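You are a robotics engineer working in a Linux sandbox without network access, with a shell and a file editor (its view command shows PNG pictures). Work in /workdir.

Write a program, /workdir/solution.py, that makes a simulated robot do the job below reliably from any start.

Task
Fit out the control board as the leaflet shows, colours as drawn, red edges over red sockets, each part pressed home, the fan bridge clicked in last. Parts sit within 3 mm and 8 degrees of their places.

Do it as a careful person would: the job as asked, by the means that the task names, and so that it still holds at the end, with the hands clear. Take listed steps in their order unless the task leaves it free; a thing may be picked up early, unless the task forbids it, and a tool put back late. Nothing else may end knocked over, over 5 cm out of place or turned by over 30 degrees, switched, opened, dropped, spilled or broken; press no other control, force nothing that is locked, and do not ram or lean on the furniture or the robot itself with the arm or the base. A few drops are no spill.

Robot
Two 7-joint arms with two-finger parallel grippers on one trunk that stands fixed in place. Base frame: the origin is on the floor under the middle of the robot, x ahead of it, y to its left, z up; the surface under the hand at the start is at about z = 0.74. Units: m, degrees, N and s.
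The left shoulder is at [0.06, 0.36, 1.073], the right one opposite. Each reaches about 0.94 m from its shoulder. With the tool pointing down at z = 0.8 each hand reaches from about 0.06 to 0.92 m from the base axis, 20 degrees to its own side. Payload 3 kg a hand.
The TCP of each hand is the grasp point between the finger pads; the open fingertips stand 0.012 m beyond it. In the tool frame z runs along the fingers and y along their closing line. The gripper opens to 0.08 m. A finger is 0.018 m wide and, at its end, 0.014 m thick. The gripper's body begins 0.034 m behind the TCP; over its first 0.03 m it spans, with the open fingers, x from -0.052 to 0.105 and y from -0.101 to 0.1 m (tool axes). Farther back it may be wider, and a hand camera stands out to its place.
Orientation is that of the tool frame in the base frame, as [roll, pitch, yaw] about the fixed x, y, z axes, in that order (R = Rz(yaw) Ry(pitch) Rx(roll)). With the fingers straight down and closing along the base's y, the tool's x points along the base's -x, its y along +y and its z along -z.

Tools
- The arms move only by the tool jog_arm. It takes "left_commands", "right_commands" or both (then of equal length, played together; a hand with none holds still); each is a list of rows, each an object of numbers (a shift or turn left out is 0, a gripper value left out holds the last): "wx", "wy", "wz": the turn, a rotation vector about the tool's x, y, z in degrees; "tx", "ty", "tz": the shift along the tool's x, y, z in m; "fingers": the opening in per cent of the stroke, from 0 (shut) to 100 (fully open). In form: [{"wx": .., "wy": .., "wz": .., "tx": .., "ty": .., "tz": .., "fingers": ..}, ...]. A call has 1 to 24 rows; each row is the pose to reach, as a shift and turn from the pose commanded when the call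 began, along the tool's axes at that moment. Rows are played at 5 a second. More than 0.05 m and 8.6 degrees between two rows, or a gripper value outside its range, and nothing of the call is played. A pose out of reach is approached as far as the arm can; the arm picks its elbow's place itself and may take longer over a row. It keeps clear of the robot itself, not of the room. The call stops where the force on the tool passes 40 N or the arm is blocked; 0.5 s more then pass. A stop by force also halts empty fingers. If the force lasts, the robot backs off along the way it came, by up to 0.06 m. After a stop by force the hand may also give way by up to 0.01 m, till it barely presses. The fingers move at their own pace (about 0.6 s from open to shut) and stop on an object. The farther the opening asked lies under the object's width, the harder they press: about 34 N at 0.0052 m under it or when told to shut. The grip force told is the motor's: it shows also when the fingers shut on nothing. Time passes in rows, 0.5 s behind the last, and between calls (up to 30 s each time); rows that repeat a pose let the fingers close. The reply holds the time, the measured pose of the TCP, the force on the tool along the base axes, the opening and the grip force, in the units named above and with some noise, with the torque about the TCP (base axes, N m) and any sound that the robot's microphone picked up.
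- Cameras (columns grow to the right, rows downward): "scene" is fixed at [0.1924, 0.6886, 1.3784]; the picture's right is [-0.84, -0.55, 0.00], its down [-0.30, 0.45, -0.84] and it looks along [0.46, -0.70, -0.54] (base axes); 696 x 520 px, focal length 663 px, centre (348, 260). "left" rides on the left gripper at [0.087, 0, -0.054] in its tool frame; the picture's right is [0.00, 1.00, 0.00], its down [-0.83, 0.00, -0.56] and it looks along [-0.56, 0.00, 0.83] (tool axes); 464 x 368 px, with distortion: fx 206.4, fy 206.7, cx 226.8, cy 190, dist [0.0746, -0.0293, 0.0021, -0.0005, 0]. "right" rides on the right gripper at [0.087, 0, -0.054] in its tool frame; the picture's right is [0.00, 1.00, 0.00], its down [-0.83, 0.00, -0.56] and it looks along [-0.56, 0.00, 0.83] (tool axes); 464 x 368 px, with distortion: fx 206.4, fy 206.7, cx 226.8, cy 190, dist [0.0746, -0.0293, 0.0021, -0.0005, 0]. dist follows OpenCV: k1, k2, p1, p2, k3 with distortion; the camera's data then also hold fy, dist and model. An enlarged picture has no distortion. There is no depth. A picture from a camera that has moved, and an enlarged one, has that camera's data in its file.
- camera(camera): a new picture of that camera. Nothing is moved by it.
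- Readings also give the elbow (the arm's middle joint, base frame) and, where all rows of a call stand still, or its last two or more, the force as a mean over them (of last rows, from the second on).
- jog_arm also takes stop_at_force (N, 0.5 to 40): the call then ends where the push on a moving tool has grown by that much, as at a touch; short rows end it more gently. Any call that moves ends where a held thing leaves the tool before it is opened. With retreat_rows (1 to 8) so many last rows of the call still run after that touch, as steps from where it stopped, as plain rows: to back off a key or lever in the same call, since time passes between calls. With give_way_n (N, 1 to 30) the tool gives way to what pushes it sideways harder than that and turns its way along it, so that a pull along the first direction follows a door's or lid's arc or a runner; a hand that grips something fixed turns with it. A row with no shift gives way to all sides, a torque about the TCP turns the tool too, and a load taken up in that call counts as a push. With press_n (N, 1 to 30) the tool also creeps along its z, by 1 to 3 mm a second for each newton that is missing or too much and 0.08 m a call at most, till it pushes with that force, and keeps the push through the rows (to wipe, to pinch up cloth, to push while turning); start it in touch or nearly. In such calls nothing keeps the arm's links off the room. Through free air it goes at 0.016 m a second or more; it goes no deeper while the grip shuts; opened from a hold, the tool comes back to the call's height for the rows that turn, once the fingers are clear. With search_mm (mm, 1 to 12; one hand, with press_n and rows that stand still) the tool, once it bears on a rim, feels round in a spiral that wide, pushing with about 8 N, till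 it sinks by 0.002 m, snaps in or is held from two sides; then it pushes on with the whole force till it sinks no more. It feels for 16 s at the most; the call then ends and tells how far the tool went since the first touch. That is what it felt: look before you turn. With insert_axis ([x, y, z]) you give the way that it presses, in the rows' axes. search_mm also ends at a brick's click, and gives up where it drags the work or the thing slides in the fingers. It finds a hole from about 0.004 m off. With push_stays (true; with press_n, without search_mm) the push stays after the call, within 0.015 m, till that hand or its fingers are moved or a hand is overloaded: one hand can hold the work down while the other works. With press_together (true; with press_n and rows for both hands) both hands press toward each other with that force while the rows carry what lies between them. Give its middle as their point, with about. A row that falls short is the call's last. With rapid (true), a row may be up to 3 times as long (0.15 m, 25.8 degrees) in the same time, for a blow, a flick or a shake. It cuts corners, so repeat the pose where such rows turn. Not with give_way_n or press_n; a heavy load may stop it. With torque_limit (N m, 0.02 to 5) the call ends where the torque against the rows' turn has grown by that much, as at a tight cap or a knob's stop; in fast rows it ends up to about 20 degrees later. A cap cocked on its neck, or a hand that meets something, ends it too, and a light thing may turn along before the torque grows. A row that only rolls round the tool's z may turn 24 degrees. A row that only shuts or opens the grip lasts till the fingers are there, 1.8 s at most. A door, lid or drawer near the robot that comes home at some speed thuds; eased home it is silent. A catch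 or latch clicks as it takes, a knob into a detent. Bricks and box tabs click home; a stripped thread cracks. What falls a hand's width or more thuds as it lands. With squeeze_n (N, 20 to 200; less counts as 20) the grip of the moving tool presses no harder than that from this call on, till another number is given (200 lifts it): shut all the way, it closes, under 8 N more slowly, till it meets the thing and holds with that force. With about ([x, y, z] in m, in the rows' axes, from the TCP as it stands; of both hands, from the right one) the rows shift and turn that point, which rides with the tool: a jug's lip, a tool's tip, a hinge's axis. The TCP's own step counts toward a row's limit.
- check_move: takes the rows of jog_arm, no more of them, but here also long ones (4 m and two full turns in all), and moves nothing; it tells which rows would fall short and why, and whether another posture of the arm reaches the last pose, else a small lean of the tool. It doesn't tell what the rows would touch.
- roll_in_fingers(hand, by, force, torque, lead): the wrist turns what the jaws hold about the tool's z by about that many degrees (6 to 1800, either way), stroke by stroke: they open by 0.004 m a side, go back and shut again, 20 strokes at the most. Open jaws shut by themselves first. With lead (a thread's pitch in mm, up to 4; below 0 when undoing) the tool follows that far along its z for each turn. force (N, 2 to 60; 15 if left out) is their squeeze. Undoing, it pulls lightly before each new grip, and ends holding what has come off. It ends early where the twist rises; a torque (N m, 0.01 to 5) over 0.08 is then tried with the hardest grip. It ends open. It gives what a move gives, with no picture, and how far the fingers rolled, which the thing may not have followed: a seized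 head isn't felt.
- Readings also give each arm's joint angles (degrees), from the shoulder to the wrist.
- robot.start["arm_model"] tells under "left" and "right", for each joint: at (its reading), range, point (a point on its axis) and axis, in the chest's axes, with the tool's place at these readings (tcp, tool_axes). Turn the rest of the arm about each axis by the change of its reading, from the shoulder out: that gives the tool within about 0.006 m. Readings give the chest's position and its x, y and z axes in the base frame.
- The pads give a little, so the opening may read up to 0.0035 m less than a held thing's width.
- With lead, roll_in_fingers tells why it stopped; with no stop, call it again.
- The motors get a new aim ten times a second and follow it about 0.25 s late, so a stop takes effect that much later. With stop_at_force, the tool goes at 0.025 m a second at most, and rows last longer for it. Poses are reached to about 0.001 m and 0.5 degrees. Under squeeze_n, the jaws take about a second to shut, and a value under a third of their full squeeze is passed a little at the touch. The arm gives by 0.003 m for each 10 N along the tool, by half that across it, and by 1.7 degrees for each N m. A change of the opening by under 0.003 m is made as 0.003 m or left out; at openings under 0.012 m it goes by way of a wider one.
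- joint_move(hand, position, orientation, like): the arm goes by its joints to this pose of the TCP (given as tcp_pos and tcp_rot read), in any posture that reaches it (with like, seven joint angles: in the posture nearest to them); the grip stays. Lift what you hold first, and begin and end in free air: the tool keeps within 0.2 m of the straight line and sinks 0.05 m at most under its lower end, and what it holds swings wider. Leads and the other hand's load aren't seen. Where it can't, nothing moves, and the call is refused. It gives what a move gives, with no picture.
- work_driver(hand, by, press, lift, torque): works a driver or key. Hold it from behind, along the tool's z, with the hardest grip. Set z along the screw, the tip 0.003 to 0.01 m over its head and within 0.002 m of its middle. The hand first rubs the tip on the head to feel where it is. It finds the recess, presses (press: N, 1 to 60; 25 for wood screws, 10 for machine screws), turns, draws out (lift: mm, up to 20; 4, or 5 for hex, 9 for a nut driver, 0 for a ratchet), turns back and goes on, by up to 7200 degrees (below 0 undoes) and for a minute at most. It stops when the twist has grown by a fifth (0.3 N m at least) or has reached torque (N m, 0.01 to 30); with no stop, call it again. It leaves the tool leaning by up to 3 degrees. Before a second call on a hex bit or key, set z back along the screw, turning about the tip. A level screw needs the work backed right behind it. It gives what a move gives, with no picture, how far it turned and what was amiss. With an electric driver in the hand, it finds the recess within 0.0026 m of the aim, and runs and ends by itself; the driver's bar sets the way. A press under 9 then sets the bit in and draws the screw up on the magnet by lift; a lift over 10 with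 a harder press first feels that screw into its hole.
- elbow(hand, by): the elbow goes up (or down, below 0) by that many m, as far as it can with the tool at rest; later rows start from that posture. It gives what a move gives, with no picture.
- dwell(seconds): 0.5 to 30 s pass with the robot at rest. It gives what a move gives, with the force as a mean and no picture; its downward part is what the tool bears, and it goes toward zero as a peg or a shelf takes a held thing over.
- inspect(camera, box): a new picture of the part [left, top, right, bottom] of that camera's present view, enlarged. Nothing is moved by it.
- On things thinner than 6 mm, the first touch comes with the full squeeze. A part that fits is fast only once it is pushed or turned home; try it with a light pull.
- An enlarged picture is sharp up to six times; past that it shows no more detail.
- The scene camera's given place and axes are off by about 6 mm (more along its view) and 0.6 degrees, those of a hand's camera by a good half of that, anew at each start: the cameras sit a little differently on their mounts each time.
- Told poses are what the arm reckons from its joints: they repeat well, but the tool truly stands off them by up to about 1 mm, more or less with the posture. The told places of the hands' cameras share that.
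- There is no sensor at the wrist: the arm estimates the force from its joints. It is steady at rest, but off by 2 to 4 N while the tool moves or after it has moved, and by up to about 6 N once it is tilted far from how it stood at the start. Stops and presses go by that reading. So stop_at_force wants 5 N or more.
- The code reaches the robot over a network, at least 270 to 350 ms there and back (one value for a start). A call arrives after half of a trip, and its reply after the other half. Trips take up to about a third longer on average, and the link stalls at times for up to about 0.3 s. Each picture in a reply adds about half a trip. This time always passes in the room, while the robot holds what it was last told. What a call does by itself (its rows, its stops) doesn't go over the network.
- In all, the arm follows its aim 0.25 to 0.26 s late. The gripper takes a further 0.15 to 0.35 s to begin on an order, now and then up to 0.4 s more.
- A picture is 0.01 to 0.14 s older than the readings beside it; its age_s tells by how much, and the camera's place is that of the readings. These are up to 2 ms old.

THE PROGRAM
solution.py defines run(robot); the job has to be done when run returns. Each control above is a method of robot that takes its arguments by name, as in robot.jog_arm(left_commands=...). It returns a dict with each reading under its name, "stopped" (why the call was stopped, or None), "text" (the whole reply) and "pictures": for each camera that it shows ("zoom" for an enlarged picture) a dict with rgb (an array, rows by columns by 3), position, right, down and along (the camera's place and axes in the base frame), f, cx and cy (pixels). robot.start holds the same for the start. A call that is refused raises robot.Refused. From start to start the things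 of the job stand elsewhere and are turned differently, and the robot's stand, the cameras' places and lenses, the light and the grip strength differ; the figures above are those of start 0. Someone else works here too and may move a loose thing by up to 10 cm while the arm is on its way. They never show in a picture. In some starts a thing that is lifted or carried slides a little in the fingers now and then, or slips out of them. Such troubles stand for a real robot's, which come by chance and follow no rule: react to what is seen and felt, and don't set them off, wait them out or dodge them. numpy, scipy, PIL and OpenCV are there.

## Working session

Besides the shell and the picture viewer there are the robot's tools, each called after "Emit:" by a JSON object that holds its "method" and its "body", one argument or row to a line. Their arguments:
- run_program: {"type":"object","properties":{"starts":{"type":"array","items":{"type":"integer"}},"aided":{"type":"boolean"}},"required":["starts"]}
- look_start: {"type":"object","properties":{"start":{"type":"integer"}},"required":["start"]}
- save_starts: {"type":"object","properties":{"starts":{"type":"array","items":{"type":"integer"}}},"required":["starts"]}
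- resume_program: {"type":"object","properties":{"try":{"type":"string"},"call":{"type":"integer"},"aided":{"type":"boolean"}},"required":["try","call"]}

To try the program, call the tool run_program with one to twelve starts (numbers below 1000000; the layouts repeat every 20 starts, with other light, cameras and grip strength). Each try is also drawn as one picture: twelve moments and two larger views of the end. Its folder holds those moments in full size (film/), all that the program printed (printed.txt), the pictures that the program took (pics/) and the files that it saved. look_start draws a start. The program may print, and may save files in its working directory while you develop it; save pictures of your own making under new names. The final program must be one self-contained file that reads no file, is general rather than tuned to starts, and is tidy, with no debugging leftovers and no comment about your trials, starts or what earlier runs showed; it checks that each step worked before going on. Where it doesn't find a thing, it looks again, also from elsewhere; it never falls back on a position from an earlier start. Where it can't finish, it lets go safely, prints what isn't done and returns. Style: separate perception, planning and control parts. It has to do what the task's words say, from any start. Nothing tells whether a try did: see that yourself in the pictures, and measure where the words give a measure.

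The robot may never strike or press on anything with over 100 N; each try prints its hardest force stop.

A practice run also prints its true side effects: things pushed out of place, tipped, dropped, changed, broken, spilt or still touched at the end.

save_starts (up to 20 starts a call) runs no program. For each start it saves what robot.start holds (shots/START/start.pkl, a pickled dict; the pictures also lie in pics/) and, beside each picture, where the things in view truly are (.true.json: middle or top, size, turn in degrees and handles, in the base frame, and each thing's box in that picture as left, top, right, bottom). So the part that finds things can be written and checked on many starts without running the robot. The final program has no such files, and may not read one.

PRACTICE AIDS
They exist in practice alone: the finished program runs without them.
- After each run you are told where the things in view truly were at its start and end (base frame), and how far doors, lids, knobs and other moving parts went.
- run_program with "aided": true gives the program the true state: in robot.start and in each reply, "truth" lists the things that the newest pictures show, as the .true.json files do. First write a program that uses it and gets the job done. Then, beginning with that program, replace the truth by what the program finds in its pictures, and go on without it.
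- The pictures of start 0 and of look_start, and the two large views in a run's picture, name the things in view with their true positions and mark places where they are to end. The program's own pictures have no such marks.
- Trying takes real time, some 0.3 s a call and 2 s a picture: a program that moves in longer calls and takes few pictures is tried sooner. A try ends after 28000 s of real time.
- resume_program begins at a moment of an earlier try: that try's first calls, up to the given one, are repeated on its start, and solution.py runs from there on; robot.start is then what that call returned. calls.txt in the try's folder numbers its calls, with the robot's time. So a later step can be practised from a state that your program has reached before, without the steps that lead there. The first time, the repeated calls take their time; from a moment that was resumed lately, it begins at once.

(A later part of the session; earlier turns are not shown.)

```bash
cd /workdir; ls; ls src dev; wc -l src/*; cat dev/build.sh
```

```text
data
dev
pics
runs
shots
solution.py
src
start0
v
dev:
a1.py
a2.py
board_fit.pkl
build.sh
calib0.pkl
calib1.pkl
dv.py
e1.py
e2.py
e3.py
e4.py
e5.py
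e6.py
m_board.py
m_board2.py
m_pad.py
m_parts.py
metro.py
parts.pkl
sol.py
t1.py
t10.py
t2.py
t3.py
t4.py
t5.py
t6.py
t7.py
t8.py
t9.py
tile.py
x2.py
xbase.py

src:
00_head.py
10_shape.py
12_things.py
20_view.py
22_fit.py
24_search.py
26_layout.py
40_arm.py
   96 src/00_head.py
   93 src/10_shape.py
  154 src/12_things.py
  216 src/20_view.py
   55 src/22_fit.py
  106 src/24_search.py
  159 src/26_layout.py
   68 src/40_arm.py
  947 total
#!/bin/bash
# builds dev/sol.py from src/*; with an argument also writes solution.py (plus optional extra dev file)
cd /workdir; cat src/*.py > dev/sol.py
if [ "$1" = final ]; then cp dev/sol.py solution.py; elif [ -n "$1" ]; then cat dev/sol.py "$@" > solution.py; fi
```

```bash
cd /workdir; cat src/00_head.py src/10_shape.py src/12_things.py
```

```text
"""Fits out the control board as the leaflet shows.

Every part is found by colour, measured by fitting its shape to enlarged pictures, turned upright
by passing it from hand to hand where it lies on its side, and pressed into its socket.

Parts of this file: geometry, shapes, perception, planning, control, the job.
"""
import itertools
from dataclasses import dataclass, field

import cv2
import numpy as np
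from scipy.spatial import ConvexHull
from scipy.spatial.transform import Rotation

MM = 0.001
TABLE = 0.74
HANDS = ("left", "right")
UP = np.array([0.0, 0.0, 1.0])


class Trouble(Exception):
    """A step did not work; the job decides whether to try it again."""


# ======================================================================================
# Geometry
# ======================================================================================

def turn(axis, degrees):
    return Rotation.from_euler(axis, degrees, degrees=True).as_matrix()


def pose(position=(0, 0, 0), rotation=None):
    T = np.eye(4)
    T[:3, 3] = position
    if rotation is not None:
        T[:3, :3] = rotation
    return T


def inverse(T):
    return pose(-T[:3, :3].T @ T[:3, 3], T[:3, :3].T)


def apply(T, points):
    """Points moved by a pose, or by each of a stack of poses."""
    if T.ndim == 3:
        return np.asarray(points) @ T[:, :3, :3].transpose(0, 2, 1) + T[:, None, :3, 3]
    return np.asarray(points) @ T[:3, :3].T + T[:3, 3]


def shifted(T, shift):
    return pose(T[:3, 3] + shift, T[:3, :3])


def twist(step):
    """The pose of a shift (first three numbers) and a rotation vector (last three)."""
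    return pose(step[:3], Rotation.from_rotvec(step[3:]).as_matrix())


def step_of(T):
    return np.r_[T[:3, 3], Rotation.from_matrix(T[:3, :3]).as_rotvec()]


def backed(T, by):
    """A tool's pose drawn back along its own fingers."""
    return T @ pose([0, 0, -by])


def angle_of(R):
    return float(np.degrees(np.arccos(np.clip((np.trace(R[:3, :3]) - 1) / 2, -1, 1))))


def angle_between(a, b):
    return float(np.degrees(np.arccos(np.clip(unit(a) @ unit(b), -1, 1))))


def unit(v):
    v = np.asarray(v, float)
    return v / (np.linalg.norm(v, axis=-1, keepdims=True) + 1e-12)


def distance(a, b):
    return float(np.linalg.norm(np.asarray(a) - np.asarray(b)))


def axes(y, z):
    """The rotation with this z axis whose y axis is nearest to the given one."""
    z = unit(z)
    x = unit(np.cross(y, z))
    return np.column_stack([x, np.cross(z, x), z])


DOWN = np.diag([-1.0, 1.0, -1.0])


# ======================================================================================
# Shapes
# ======================================================================================

COLOURS = ("none", "blue", "green", "red", "orange", "gold", "purple", "black", "pale")
NONE, BLUE, GREEN, RED, ORANGE, GOLD, PURPLE, BLACK, PALE = range(len(COLOURS))
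SLABS = np.array([[1, 0, 0], [0, 1, 0], [0, 0, 1], [1, 1, 0], [1, -1, 0],
                  [1, 0, 1], [1, 0, -1], [0, 1, 1], [0, 1, -1]], float)


def box(x, y, z, colour=NONE, bevel=0.0):
    """A box from its ranges in mm; a single number is a width about zero."""
    ranges = [(-r / 2, r / 2) if np.isscalar(r) else sorted(r) for r in (x, y, z)]
    return np.r_[np.mean(ranges, 1) * MM, np.ptp(ranges, 1) * MM / 2, bevel * MM, colour]


def about(middle, width):
    return middle - width / 2, middle + width / 2


class Shape:
    """A union of bevelled boxes that share their axes; boxes without a colour show no edges."""

    def __init__(self, boxes):
        self.boxes = np.array(boxes)
        self.middle, self.half = self.boxes[:, :3], self.boxes[:, 3:6]
        self.bevel, self.colour = self.boxes[:, 6], self.boxes[:, 7].astype(int)
        reach = self.half @ np.abs(SLABS).T
        reach[:, 3:] -= self.bevel[:, None]
        self.slab_low = self.middle @ SLABS.T - reach
        self.slab_high = self.middle @ SLABS.T + reach
        self.low, self.high = (self.middle - self.half).min(0), (self.middle + self.half).max(0)
        self.centre = (self.low + self.high) / 2
        self.radius = distance(self.low, self.high) / 2
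        signs = np.array(list(itertools.product((-1, 1), repeat=3)))
        self.corners = (self.middle[:, None] + signs * self.half[:, None]).reshape(-1, 3)
        self._edges = None

    def cast(self, origin, rays):
        """Depth (inf where it misses) and box number of the first hit of each ray."""
        count = 9 if self.bevel.any() else 3
        along = (rays @ SLABS[:count].T).T
        scale = (1 / np.where(np.abs(along) < 1e-9, 1e-9, along)).astype(np.float32)
        start = SLABS @ origin
        near = np.zeros((len(self.boxes), len(rays)), np.float32)
        far = np.full_like(near, np.inf)
        for k in range(count):
            a = np.outer((self.slab_low[:, k] - start[k]).astype(np.float32), scale[k])
            b = np.outer((self.slab_high[:, k] - start[k]).astype(np.float32), scale[k])
            np.maximum(near, np.minimum(a, b), out=near)
            np.minimum(far, np.maximum(a, b), out=far)
        near[near > far] = np.inf
        return near.min(0), near.argmin(0)

    def gap(self, points):
        """Distance of each point from the shape, below zero inside it."""
        x, y, z = (np.abs(points[..., k, None] - self.middle[:, k]) - self.half[:, k] for k in range(3))
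        outside = np.sqrt(np.maximum(x, 0) ** 2 + np.maximum(y, 0) ** 2 + np.maximum(z, 0) ** 2)
        return (outside + np.minimum(np.maximum(np.maximum(x, y), z), 0)).min(-1)

    def edges(self):
        """Ends of all edges, the normals of the two faces at each, and its box number."""
        if self._edges is None:
            rows, eye = [], np.eye(3)
            for n, (middle, half, bevel) in enumerate(zip(self.middle, self.half, self.bevel)):
                for i, j, k in itertools.permutations(range(3)):
                    if bevel == 0 and i > j:
                        continue
                    for si, sj in itertools.product((-1, 1), repeat=2):
                        face, other = si * eye[i], sj * eye[j]
                        point = middle + face * half[i] + other * (half[j] - bevel)
                        run = eye[k] * (half[k] - bevel)
                        rows.append(np.r_[point - run, point + run, face, other + face * (bevel > 0), n])
            rows = np.array(rows)
            self._edges = rows[:, 0:3], rows[:, 3:6], rows[:, 6:9], rows[:, 9:12], rows[:, 12].astype(int)
        return self._edges

    def ways_down(self):
        """The directions that can point down while the shape rests on a level surface."""
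        planes = ConvexHull(self.corners).equations
        feet = self.centre - planes[:, :3] * (planes[:, :3] @ self.centre + planes[:, 3])[:, None]
        return planes[(feet @ planes[:, :3].T + planes[:, 3]).max(1) < 1e-6, :3]

    def skin(self, spacing):
        """Points all over the surface, about so far apart."""
        points = []
        for middle, half in zip(self.middle, self.half):
            ticks = [np.linspace(-1, 1, int(np.ceil(2 * h / spacing)) + 1) for h in half]
            grid = np.stack(np.meshgrid(*ticks), -1).reshape(-1, 3)
            points.append(middle + grid[np.abs(grid).max(1) > 0.999] * half)
        return np.concatenate(points)



@dataclass(eq=False)
class Kind:
    """A kind of part. Its frame has z up and lies where the part meets the rim of its socket."""
    name: str
    shape: Shape
    colour: int
    holds: list
    tops: list
    either_way: bool


def module(row, width, colour, body):
    """A small circuit board with a red edge on two rows of pins."""
    pins = [box(about(side * row / 2, 0.82), about((n - 3.5) * 2.54, 0.82), (-6.1, 0), GOLD)
            for side in (-1, 1) for n in range(8)]
    return Shape([body, box((3.4 - width / 2, width / 2), 22.9, (2.45, 3.9), colour),
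                  box((-0.1 - width / 2, 3.4 - width / 2), 23.1, (2.35, 4.1), RED),
                  box(about(-row / 2, 2.4), 19, (0, 2.45), RED),
                  box(about(row / 2, 2.4), 19, (0, 2.45), BLACK)] + pins)


def driver(name, colour):
    sink = box(12.85, 12.85, (3.9, 17.4), colour)
    return Kind(name, module(12.75, 18.7, PALE, sink), colour, [sink, box(18.8, 23, (2.4, 4))], [(0, 7)], False)


def radio():
    can = box(16.1, 18.1, (3.9, 13.35), PALE, 0.9)
    return Kind("radio module", module(20, 25.9, BLUE, can), BLUE,
                [can, box(26, 23, (2.4, 4))], [(0, 5.5), (1, 5.5)], False)


def relay():
    body = box(22.05, 16, (0, 24), ORANGE, 1.15)
    blades = [box(about(x, 0.75), about(y, 4.2), (-7.9, 0), GOLD) for x in (-6, 6) for y in (-3.25, 3.25)]
    return Kind("relay", Shape([body] + blades), ORANGE, [body], [(1, 12), (0, 12)], True)


def plug():
    body, nose = box(15.6, (-10.5, 3.8), (0, 14), GREEN, 0.7), box(14, 6.6, (-7, 0.7), GREEN)
    tip = box(14, 6.6, (-8, -3), GREEN, 1)
    return Kind("terminal plug", Shape([body, nose, tip]), GREEN, [body, nose], [(0, 4), (1, 7)], False)


def fuse(name, colour):
    body, cap = box(17.9, 3.95, (0, 10), colour, 0.3), box(19.2, 5.25, (10, 12.7), colour, 0.6)
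    blades = [box(about(x, 5.2), 0.7, (-6.5, 0)) for x in (-4.7, 4.7)]
    return Kind(name, Shape([body, cap] + blades), colour,
                [box(19.2, 5.25, (4, 12.7)), body], [(0, 2.5), (1, 2.5)], True)


def stick():
    body = box(17.05, 8, (0, 30.4), PURPLE, 1.55)
    return Kind("firmware stick", Shape([body, box(12, 4.5, (-10.5, 0))]), PURPLE, [body], [(1, 16), (0, 16)], True)


def bridge():
    boxes = []
    for side in (-1, 1):
        boxes += [box((side * 47, side * 83.8), 41.9, (25.9, 29.5), ORANGE, 0.5),
                  box(94, (side * 18.2, side * 20.95), (25.9, 29.5), ORANGE, 0.5),
                  box(about(side * 25, 40.1), 40.1, (29.5, 40), BLACK, 0.8),
                  box(about(side * 80, 8.1), 20, (-6, 25.9), ORANGE, 0.3)]
    ends = [box((side * 48, side * 74), 41.9, (25.9, 29.5)) for side in (-1, 1)]
    return Kind("fan bridge", Shape(boxes), ORANGE, [box(90, 41.9, (25.9, 40))] + ends, [(1, 21)], True)


BLUE_DRIVER, GOLD_DRIVER = driver("blue stepper driver", BLUE), driver("gold stepper driver", GOLD)
RED_FUSE, YELLOW_FUSE = fuse("red fuse", RED), fuse("yellow fuse", GOLD)
RADIO, RELAY, PLUG, STICK, BRIDGE = radio(), relay(), plug(), stick(), bridge()
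STEPS = [BLUE_DRIVER] * 3 + [GOLD_DRIVER, RADIO, RELAY, PLUG, PLUG, YELLOW_FUSE, RED_FUSE, STICK, BRIDGE]

PCB_TOP = 18.0
SOCKET_HEIGHT = {"driver": 7.4, "radio": 7.4, "relay": 8.8, "plug": 8.8, "fuse": 9.0, "stick": 12.8, "bridge": 7.7}
BOARD_SOCKETS = ([("driver", x, 40) for x in (-48, -16, 16, 48)] + [("radio", 40, -4), ("relay", -62, -2)]
                 + [("plug", x, -49) for x in (-76, -38)] + [("fuse", x, -49) for x in (4, 42)]
                 + [("stick", 81, -30), ("bridge", 0, 40)])
HOLDER_SOCKETS = {
    "left": [("driver", -52, 28), ("plug", 0, 28), ("driver", 52, 28),
             ("driver", -52, -28), ("plug", 0, -28), ("relay", 52, -28)],
    "right": [("radio", -52, 28), ("fuse", 0, 28), ("fuse", -52, -28), ("driver", 0, -28), ("stick", 52, -28)]}


def socket_boxes(name, x, y, floor, colour=NONE):
    pieces = {"driver": [(-6.38, 5.65, 23.4, RED), (6.38, 5.65, 23.4, BLACK)],
              "radio": [(-10, 5.65, 23.4, RED), (10, 5.65, 23.4, BLACK)],
              "relay": [(-6, 5.6, 15.35, BLACK), (6, 5.6, 15.35, BLACK)],
              "bridge": [(-80, 14.6, 26.55, BLACK), (80, 14.6, 26.55, BLACK)],
              "plug": [(0, 18.2, 11, NONE)], "fuse": [(0, 19.1, 5.7, colour)], "stick": [(0, 16.6, 9.1, NONE)]}
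    return [box(about(x + offset, width), about(y, length), (floor, floor + SOCKET_HEIGHT[name]), paint)
            for offset, width, length, paint in pieces[name]]


def board_shape(fuse_colours=(NONE, NONE)):
    boxes = [box(229.5, 159.5, (0, 7.3), BLUE, 1.5), box(190, 130, (7.3, PCB_TOP - 1.6)),
             box(199.8, 139.8, (PCB_TOP - 1.6, PCB_TOP), GREEN)]
    paints = iter(fuse_colours)
    for name, x, y in BOARD_SOCKETS:
        boxes += socket_boxes(name, x, y, PCB_TOP, next(paints) if name == "fuse" else NONE)
        if name == "plug":
            boxes.append(box(about(x, 18.2), about(y + 6.5, 1.8), (PCB_TOP, PCB_TOP + 13.8)))
    return Shape(boxes)


def holder_shape(side):
    return Shape([box(160, 110, (0, 4))] + [b for s in HOLDER_SOCKETS[side] for b in socket_boxes(*s, 4)])


LEAFLET = Shape([box(424, (-2, 305), (-8, 1))])
LEAFLET_LEAN = pose(rotation=turn("x", 60))
LEAFLET_PRINT = ["..++......................+........",
                 ".+#####++.+++++...........+++++....",
                 ".+######+.+++++++++..+....++++++++.",
                 ".+######..++++++++++++++..++++++++.",
                 "...+++#+.+++++++++++++++++++++++++.",
                 ".............+++.+++++++++++++++++.",
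                 "........++......+++...+++++......+.",
                 ".......+++......++....+++++......+.",
                 "............+++++++++++++++++......",
                 "...+++.....+++++++++++++++++++++...",
                 "...++++++..+++++++++++++++++++++...",
                 "...++++++.++++++++++++++++++++++...",
                 "..+++++++.++++++++++++++++++++++...",
                 "..+++++++...++++++..++++++.++++....",
                 ".+......+....+++...................",
                 "............#####++.....########...",
                 "...+#++....+#######+....#+####+#...",
                 "..++++++...#########....########...",
                 "..++++++...########+....########...",
                 ".+++++++...++######+....########...",
                 "....++++........+++.....########..."]

MOUNT = pose([0.087, 0, -0.0536], axes([-0.8275, 0, -0.5615], [-0.5615, 0, 0.8275]))
STROKE, FINGERTIP = 0.08, 0.0122
PALM = Shape([box(42, 202, (-60, -34)), box(62, 206, (-100, -60)), box((-52, -20), 42, (-72, -42)),
              box((78, 108), 30, (-80, -47)), box((30, 80), 16, (-96, -62))])


def fingers(opening):
    near = opening / MM / 2
    return Shape([box(width, (side * (near + inner), side * (near + outer)), reach) for side in (-1, 1)
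                  for width, inner, outer, reach in ((17.6, 0, 14, (-6, 12.2)), (19, 7, 19, (-14, -6)),
                                                     (21, 11, 26, (-34, -14)))])


def pads(opening):
    """The black finger pads, as far as they show the hand's camera clean edges."""
    near = opening / MM / 2
    return Shape([box(width, (side * (near + inner), side * (near + outer)), reach, colour) for side in (-1, 1)
                  for width, inner, outer, reach, colour in ((17.4, 2, 9.46, (-5.2, 10.05), BLACK),
                                                             (17.6, -0.5, 2, (-5.4, 11), NONE),
                                                             (19, 7.6, 22, (-30, -4.8), NONE))])
```

```bash
cd /workdir; cat src/20_view.py src/22_fit.py
```

```text
# ======================================================================================
# Perception: pictures and colours
# ======================================================================================

def ramp(value, zero, one):
    return np.clip((value - zero) / (one - zero), 0, 1)


def colour_maps(rgb):
    """For each pixel, how well it agrees with each of the named colours (0 to 1)."""
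    hsv = cv2.cvtColor(rgb, cv2.COLOR_RGB2HSV)
    hue, saturation, value = hsv[..., 0], hsv[..., 1], hsv[..., 2]
    vivid = ramp(saturation, 0.28, 0.48) * ramp(saturation * value, 0.02, 0.06)
    warm = ramp(saturation, 0.36, 0.56) * ramp(saturation * value, 0.03, 0.08)

    def band(middle, width, fade):
        return ramp(np.abs((hue - middle + 180) % 360 - 180), width + fade, width)

    maps = np.zeros(rgb.shape[:2] + (len(COLOURS),), np.float32)
    maps[..., BLUE] = vivid * band(222, 20, 14)
    maps[..., GREEN] = vivid * band(132, 35, 20)
    maps[..., RED] = vivid * band(355, 14, 8)
    maps[..., ORANGE] = warm * band(22, 9, 8)
    maps[..., GOLD] = warm * band(46, 14, 8)
    maps[..., PURPLE] = vivid * band(275, 22, 14)
    coloured = maps.max(2)
    maps[..., BLACK] = (1 - coloured) * ramp(value, 0.48, 0.28)
    maps[..., PALE] = (1 - coloured) * ramp(value, 0.10, 0.24)
    maps[..., NONE] = 1 - coloured
    return maps


class View:
    """A picture without distortion, with the pose of its camera."""

    def __init__(self, picture, correction=None, balance=(1, 1, 1)):
        rgb = np.asarray(picture["rgb"])
        self.f, self.centre = picture["f"], np.array([picture["cx"], picture["cy"]]) - 0.5
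        if picture.get("dist") is not None:
            lens = np.array([[self.f, 0, self.centre[0]], [0, picture["fy"], self.centre[1]], [0, 0, 1]])
            plain = lens.copy()
            plain[1, 1] = self.f
            rgb = cv2.undistort(rgb, lens, np.asarray(picture["dist"], float), None, plain)
        self.rgb = rgb.astype(np.float32) / 255 * np.float32(balance)
        self.size = np.array(rgb.shape[1::-1])
        self.told = pose(picture["position"], axes(picture["down"], picture["along"]))
        self.camera = self.told if correction is None else self.told @ correction
        self.colours = colour_maps(cv2.GaussianBlur(self.rgb, (0, 0), 0.8))
        self.expected = np.zeros_like(self.colours)
        self.open = self.rgb.any(2).astype(np.float32) if picture.get("dist") is not None else np.ones(
            rgb.shape[:2], np.float32)
        self.hidden_by = []
        self._blurred = {}

    def blurred(self, sigma):
        if sigma not in self._blurred:
            self._blurred[sigma] = cv2.GaussianBlur(np.sqrt(self.rgb), (0, 0), sigma)
        return self._blurred[sigma]

    def pixels(self, points, frame=None):
        """Where points lie in the picture; they are given in the base frame or in that of a thing."""
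        local = apply(inverse(self.camera) @ (np.eye(4) if frame is None else frame), points)
        return local[..., :2] / np.maximum(local[..., 2:], 1e-4) * self.f + self.centre

    def rays(self, pixels):
        flat = (np.asarray(pixels, float) - self.centre) / self.f
        return np.concatenate([flat, np.ones_like(flat[..., :1])], -1) @ self.camera[:3, :3].T

    def on_level(self, pixels, height):
        rays = self.rays(pixels)
        return self.camera[:3, 3] + rays * (height - self.camera[2, 3]) / np.minimum(rays[..., 2:], -1e-3)

    def inside(self, pixels, margin=0):
        return ((pixels >= margin) & (pixels <= self.size - 1 - margin)).all(-1)

    def cast(self, shape, frame, pixels):
        back = inverse(frame)
        return shape.cast(apply(back, self.camera[:3, 3]), self.rays(pixels) @ back[:3, :3].T)

    def silhouette(self, shape, frame, grow=0.0):
        """For each pixel, the number of the last box of the shape that covers it, or -1."""
        numbers = np.full(self.open.shape, -1, np.int32)
        signs = np.array(list(itertools.product((-1, -0.5, 0, 0.5, 1), repeat=3)))
        to_camera = inverse(self.camera) @ frame
        for number, (middle, half) in enumerate(zip(shape.middle, shape.half)):
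            points = middle + signs * (half + grow)
            points = points[apply(to_camera, points)[:, 2] > 0.015]
            if len(points) > 2:
                cv2.fillConvexPoly(numbers, cv2.convexHull(np.rint(self.pixels(points, frame)).astype(np.int32)), number)
        return numbers

    def expect(self, shape, frame, grow, any_colour):
        """Notes a known thing, so that its colours are not taken for those of another."""
        numbers = self.silhouette(shape, frame)
        size = 2 * int(grow * self.f / distance(apply(frame, shape.centre), self.camera[:3, 3]) + 1.5) + 1
        for colour in [None] if any_colour else set(shape.colour):
            mask = (numbers >= 0) & ((colour is None) | (shape.colour[numbers] == colour))
            mask = cv2.dilate(mask.astype(np.uint8), np.ones((size, size), np.uint8)) > 0
            self.expected[mask, slice(None) if colour in (None, NONE) else colour] = 1
        self.hidden_by.append((shape, frame))

    def block(self, shape, frame):
        """Notes a piece of the robot that hides what is behind it."""
        self.open[self.silhouette(shape, frame, 0.5 * MM) >= 0] = 0
        self.hidden_by.append((shape, frame))

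    def cover(self, pixels):
        """Depth of the nearest thing that is known to stand in the view."""
        depth = np.full(len(pixels), np.inf)
        rays = unit(self.rays(pixels))
        for shape, frame in self.hidden_by:
            near = np.linalg.norm(np.cross(rays, apply(frame, shape.centre) - self.camera[:3, 3]), axis=1) < shape.radius
            if near.any():
                depth[near] = np.minimum(depth[near], self.cast(shape, frame, pixels[near])[0])
        return depth


def sample(image, pixels):
    """Values of an image at a two-dimensional array of places."""
    places = np.ascontiguousarray(pixels, np.float32)
    if image.ndim == 2 or image.shape[2] <= 4:
        return cv2.remap(image, places, None, cv2.INTER_LINEAR, borderMode=cv2.BORDER_REPLICATE)
    at = np.clip(np.rint(places).astype(int), 0, np.array(image.shape[1::-1]) - 1)
    return image[at[..., 1], at[..., 0]]


# ======================================================================================
# Perception: fitting shapes to edges
# ======================================================================================

@dataclass
class Matches:
    """Points on a shape's outline, and where the edge was found across each of them."""
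    points: np.ndarray
    normals: np.ndarray
    found: np.ndarray
    weights: np.ndarray
    source: np.ndarray

    def errors(self, view, frame):
        return ((view.pixels(self.points, frame) - self.found) * self.normals).sum(1)


def outline(view, shape, frame, spacing, thinnest):
    """Visible points on the shape's outlines, their normals in the picture, and the colours on both sides."""
    start, end, face_a, face_b, number = shape.edges()
    eye = apply(inverse(frame), view.camera[:3, 3])
    scale = view.f / distance(eye, shape.centre)
    wanted = (((eye - start) * face_a).sum(1) > 0) != (((eye - start) * face_b).sum(1) > 0)
    wanted &= ((np.sort(shape.half, 1)[:, 1] * 2 * scale >= thinnest) & (shape.colour != NONE))[number]
    chosen = np.flatnonzero(wanted)
    a, b = view.pixels(start[chosen], frame), view.pixels(end[chosen], frame)
    counts = np.minimum(np.linalg.norm(b - a, axis=1) / spacing + 0.6, 60).astype(int)
    which = np.repeat(np.arange(len(chosen)), counts)
    share = (np.arange(len(which)) - np.repeat(np.cumsum(counts) - counts, counts) + 0.5) / counts[which]
    edge = chosen[which]
    points = start[edge] + (end[edge] - start[edge]) * share[:, None]
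    pixels = view.pixels(points, frame)
    normals = unit((b - a)[which] @ np.array([[0, 1], [-1, 0]]))
    outward = view.pixels(points + (face_a[edge] + face_b[edge]) * 1e-4, frame) - pixels
    normals *= np.where((outward * normals).sum(1) < 0, -1, 1)[:, None]
    depth = apply(inverse(view.camera) @ frame, points)[:, 2]
    keep = np.flatnonzero(view.inside(pixels, 3) & (depth > 0.01))
    if len(keep) == 0:
        return points[keep], pixels[keep], normals[keep], keep, keep, np.zeros((0, 2))
    pixels, normals, depth, edge = pixels[keep], normals[keep], depth[keep], edge[keep]
    sides = np.concatenate([pixels - 0.7 * normals, pixels + 1.2 * normals])
    (near_in, near_out), (box_in, box_out) = (r.reshape(2, -1) for r in view.cast(shape, frame, sides))
    inner = shape.colour[number[edge]]
    outer = np.where(np.isfinite(near_out), shape.colour[box_out], -1)
    good = (box_in == number[edge]) & np.isfinite(near_in) & (inner != outer) & (near_out > depth - 3 / scale)
    good &= (outer != NONE) & (view.cover(pixels) > depth - 2 * MM)
    source = np.column_stack([edge, share[keep]])
    return points[keep][good], pixels[good], normals[good], inner[good], outer[good], source[good]


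def match_edges(view, shape, frame, reach):
    """Looks across the outline, up to reach pixels each way, for an edge between the right colours."""
    step = max(1.0, reach / 8)
    points, pixels, normals, inner, outer, source = outline(view, shape, frame, 5 + step, reach * 0.8)
    if len(points) == 0:
        return Matches(points, normals, pixels, np.zeros(0), source)
    count = int(np.ceil(reach / step))
    offsets = np.arange(-count - 3, count + 4) * step
    lines = pixels[:, None] + offsets[None, :, None] * normals[:, None]
    profile = sample(view.blurred(round(0.7 * step, 1)), lines)
    slope = np.linalg.norm(profile[:, 2:] - profile[:, :-2], axis=2)
    colours = sample(view.colours, lines)
    row = np.arange(len(points))
    own = colours[row, :, inner]
    beyond = np.where(outer[:, None] >= 0, 0.3 + 0.7 * colours[row, :, outer], 1.0)
    beyond = beyond * (1 - np.where(inner >= PALE, 0, 0.7)[:, None] * own)
    fits = (0.05 + (own[:, :-6] + own[:, 1:-5]) / 2) * (beyond[:, 5:-1] + beyond[:, 6:]) / 2
    before, here, after = slope[:, 1:-3], slope[:, 2:-2], slope[:, 3:-1]
    quality = fits * here / (here + 0.08) * ((here >= before) & (here >= after))
    best = (quality * np.exp(-0.5 * (offsets[3:-3] / reach) ** 2)).argmax(1)
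    low, top, high = before[row, best], here[row, best], after[row, best]
    between = np.clip((high - low) / (2 * (2 * top - low - high) + 1e-6), -0.5, 0.5)
    found = pixels + (offsets[3:-3][best] + between * step)[:, None] * normals
    return Matches(points, normals, found, quality[row, best] * view.inside(found, 2), source)


def descend(errors, count, weights, soft, prior, rounds=3):
    """Robust Gauss-Newton steps on count small numbers; prior gives further residuals."""
    x = np.zeros(count)
    probes = np.eye(count) * 1e-5
    now, held = errors(x), prior(x)
    jacobian = np.column_stack([(errors(p) - now) / 1e-5 for p in probes])
    prior_jacobian = np.column_stack([(prior(p) - held) / 1e-5 for p in probes])
    for _ in range(rounds):
        w = weights / (1 + ((now + jacobian @ x) / soft) ** 2) ** 2 / soft ** 2
        normal = jacobian.T @ (jacobian * w[:, None]) + prior_jacobian.T @ prior_jacobian
        x = -np.linalg.solve(normal, jacobian.T @ (w * now) + prior_jacobian.T @ held)
    return x



def fit_shape(views, shapes, frame, reaches, hold=None, play=0.0):
    """Moves a shape (or one for each view) till its outlines lie on the edges in all views.

    hold(frame) gives residuals to keep small; play is how far each camera may stand off its given place.
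    Returns the pose, and the pose as each view sees it.
    """
    shapes = shapes if isinstance(shapes, list) else [shapes] * len(views)
    to_centre, radius = pose(shapes[0].centre), shapes[0].radius
    offsets = np.zeros((len(views), 3))
    spread = play * np.array([1, 1, 3])

    def moved(x):
        middle = frame @ to_centre @ twist(x[:6]) @ inverse(to_centre)
        nudges = offsets + x[6:].reshape(-1, 3) if play else offsets
        return middle, [shifted(middle, view.camera[:3, :3] @ n) for view, n in zip(views, nudges)], nudges

    def errors(x):
        return np.concatenate([m.errors(view, T) for m, view, T in zip(matches, views, moved(x)[1])])

    def prior(x):
        middle, _, nudges = moved(x)
        return np.r_[x[:3] / (1.5 * MM), x[3:6] * radius / (1.5 * MM),
                     (nudges / spread).ravel() if play else [], [] if hold is None else hold(middle)]

    count = 6 + (offsets.size if play else 0)
    seen = [frame] * len(views)
    for reach in reaches:
        matches = [match_edges(view, shape, T, reach) for view, shape, T in zip(views, shapes, seen)]
        weights = np.concatenate([m.weights for m in matches])
        if weights.sum() < 1:
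            break
        frame, seen, offsets = moved(descend(errors, count, weights, max(0.8, reach / 2.5), prior))
    return frame, seen


def held_near(expected, shift, degrees, frame_of_axes=None):
    """A hold for fit_shape: the spread of the shift and of the turn from a pose, along the axes of a frame."""
    along = np.eye(3) if frame_of_axes is None else frame_of_axes[:3, :3]

    def hold(frame):
        spin = Rotation.from_matrix(frame[:3, :3] @ expected[:3, :3].T).as_rotvec(degrees=True)
        return np.r_[(frame[:3, 3] - expected[:3, 3]) @ along / shift, spin @ along / degrees]
    return hold


def edge_support(views, shape, seen, within=1.5):
    """The share of the outline that has an edge right on it."""
    hits = []
    for view, frame in zip(views, seen):
        matches = match_edges(view, shape, frame, 3)
        hits.append((np.abs(matches.errors(view, frame)) < within) * ramp(matches.weights, 0.02, 0.1))
    hits = np.concatenate(hits)
    return float(hits.sum() / (len(hits) + 5))
```

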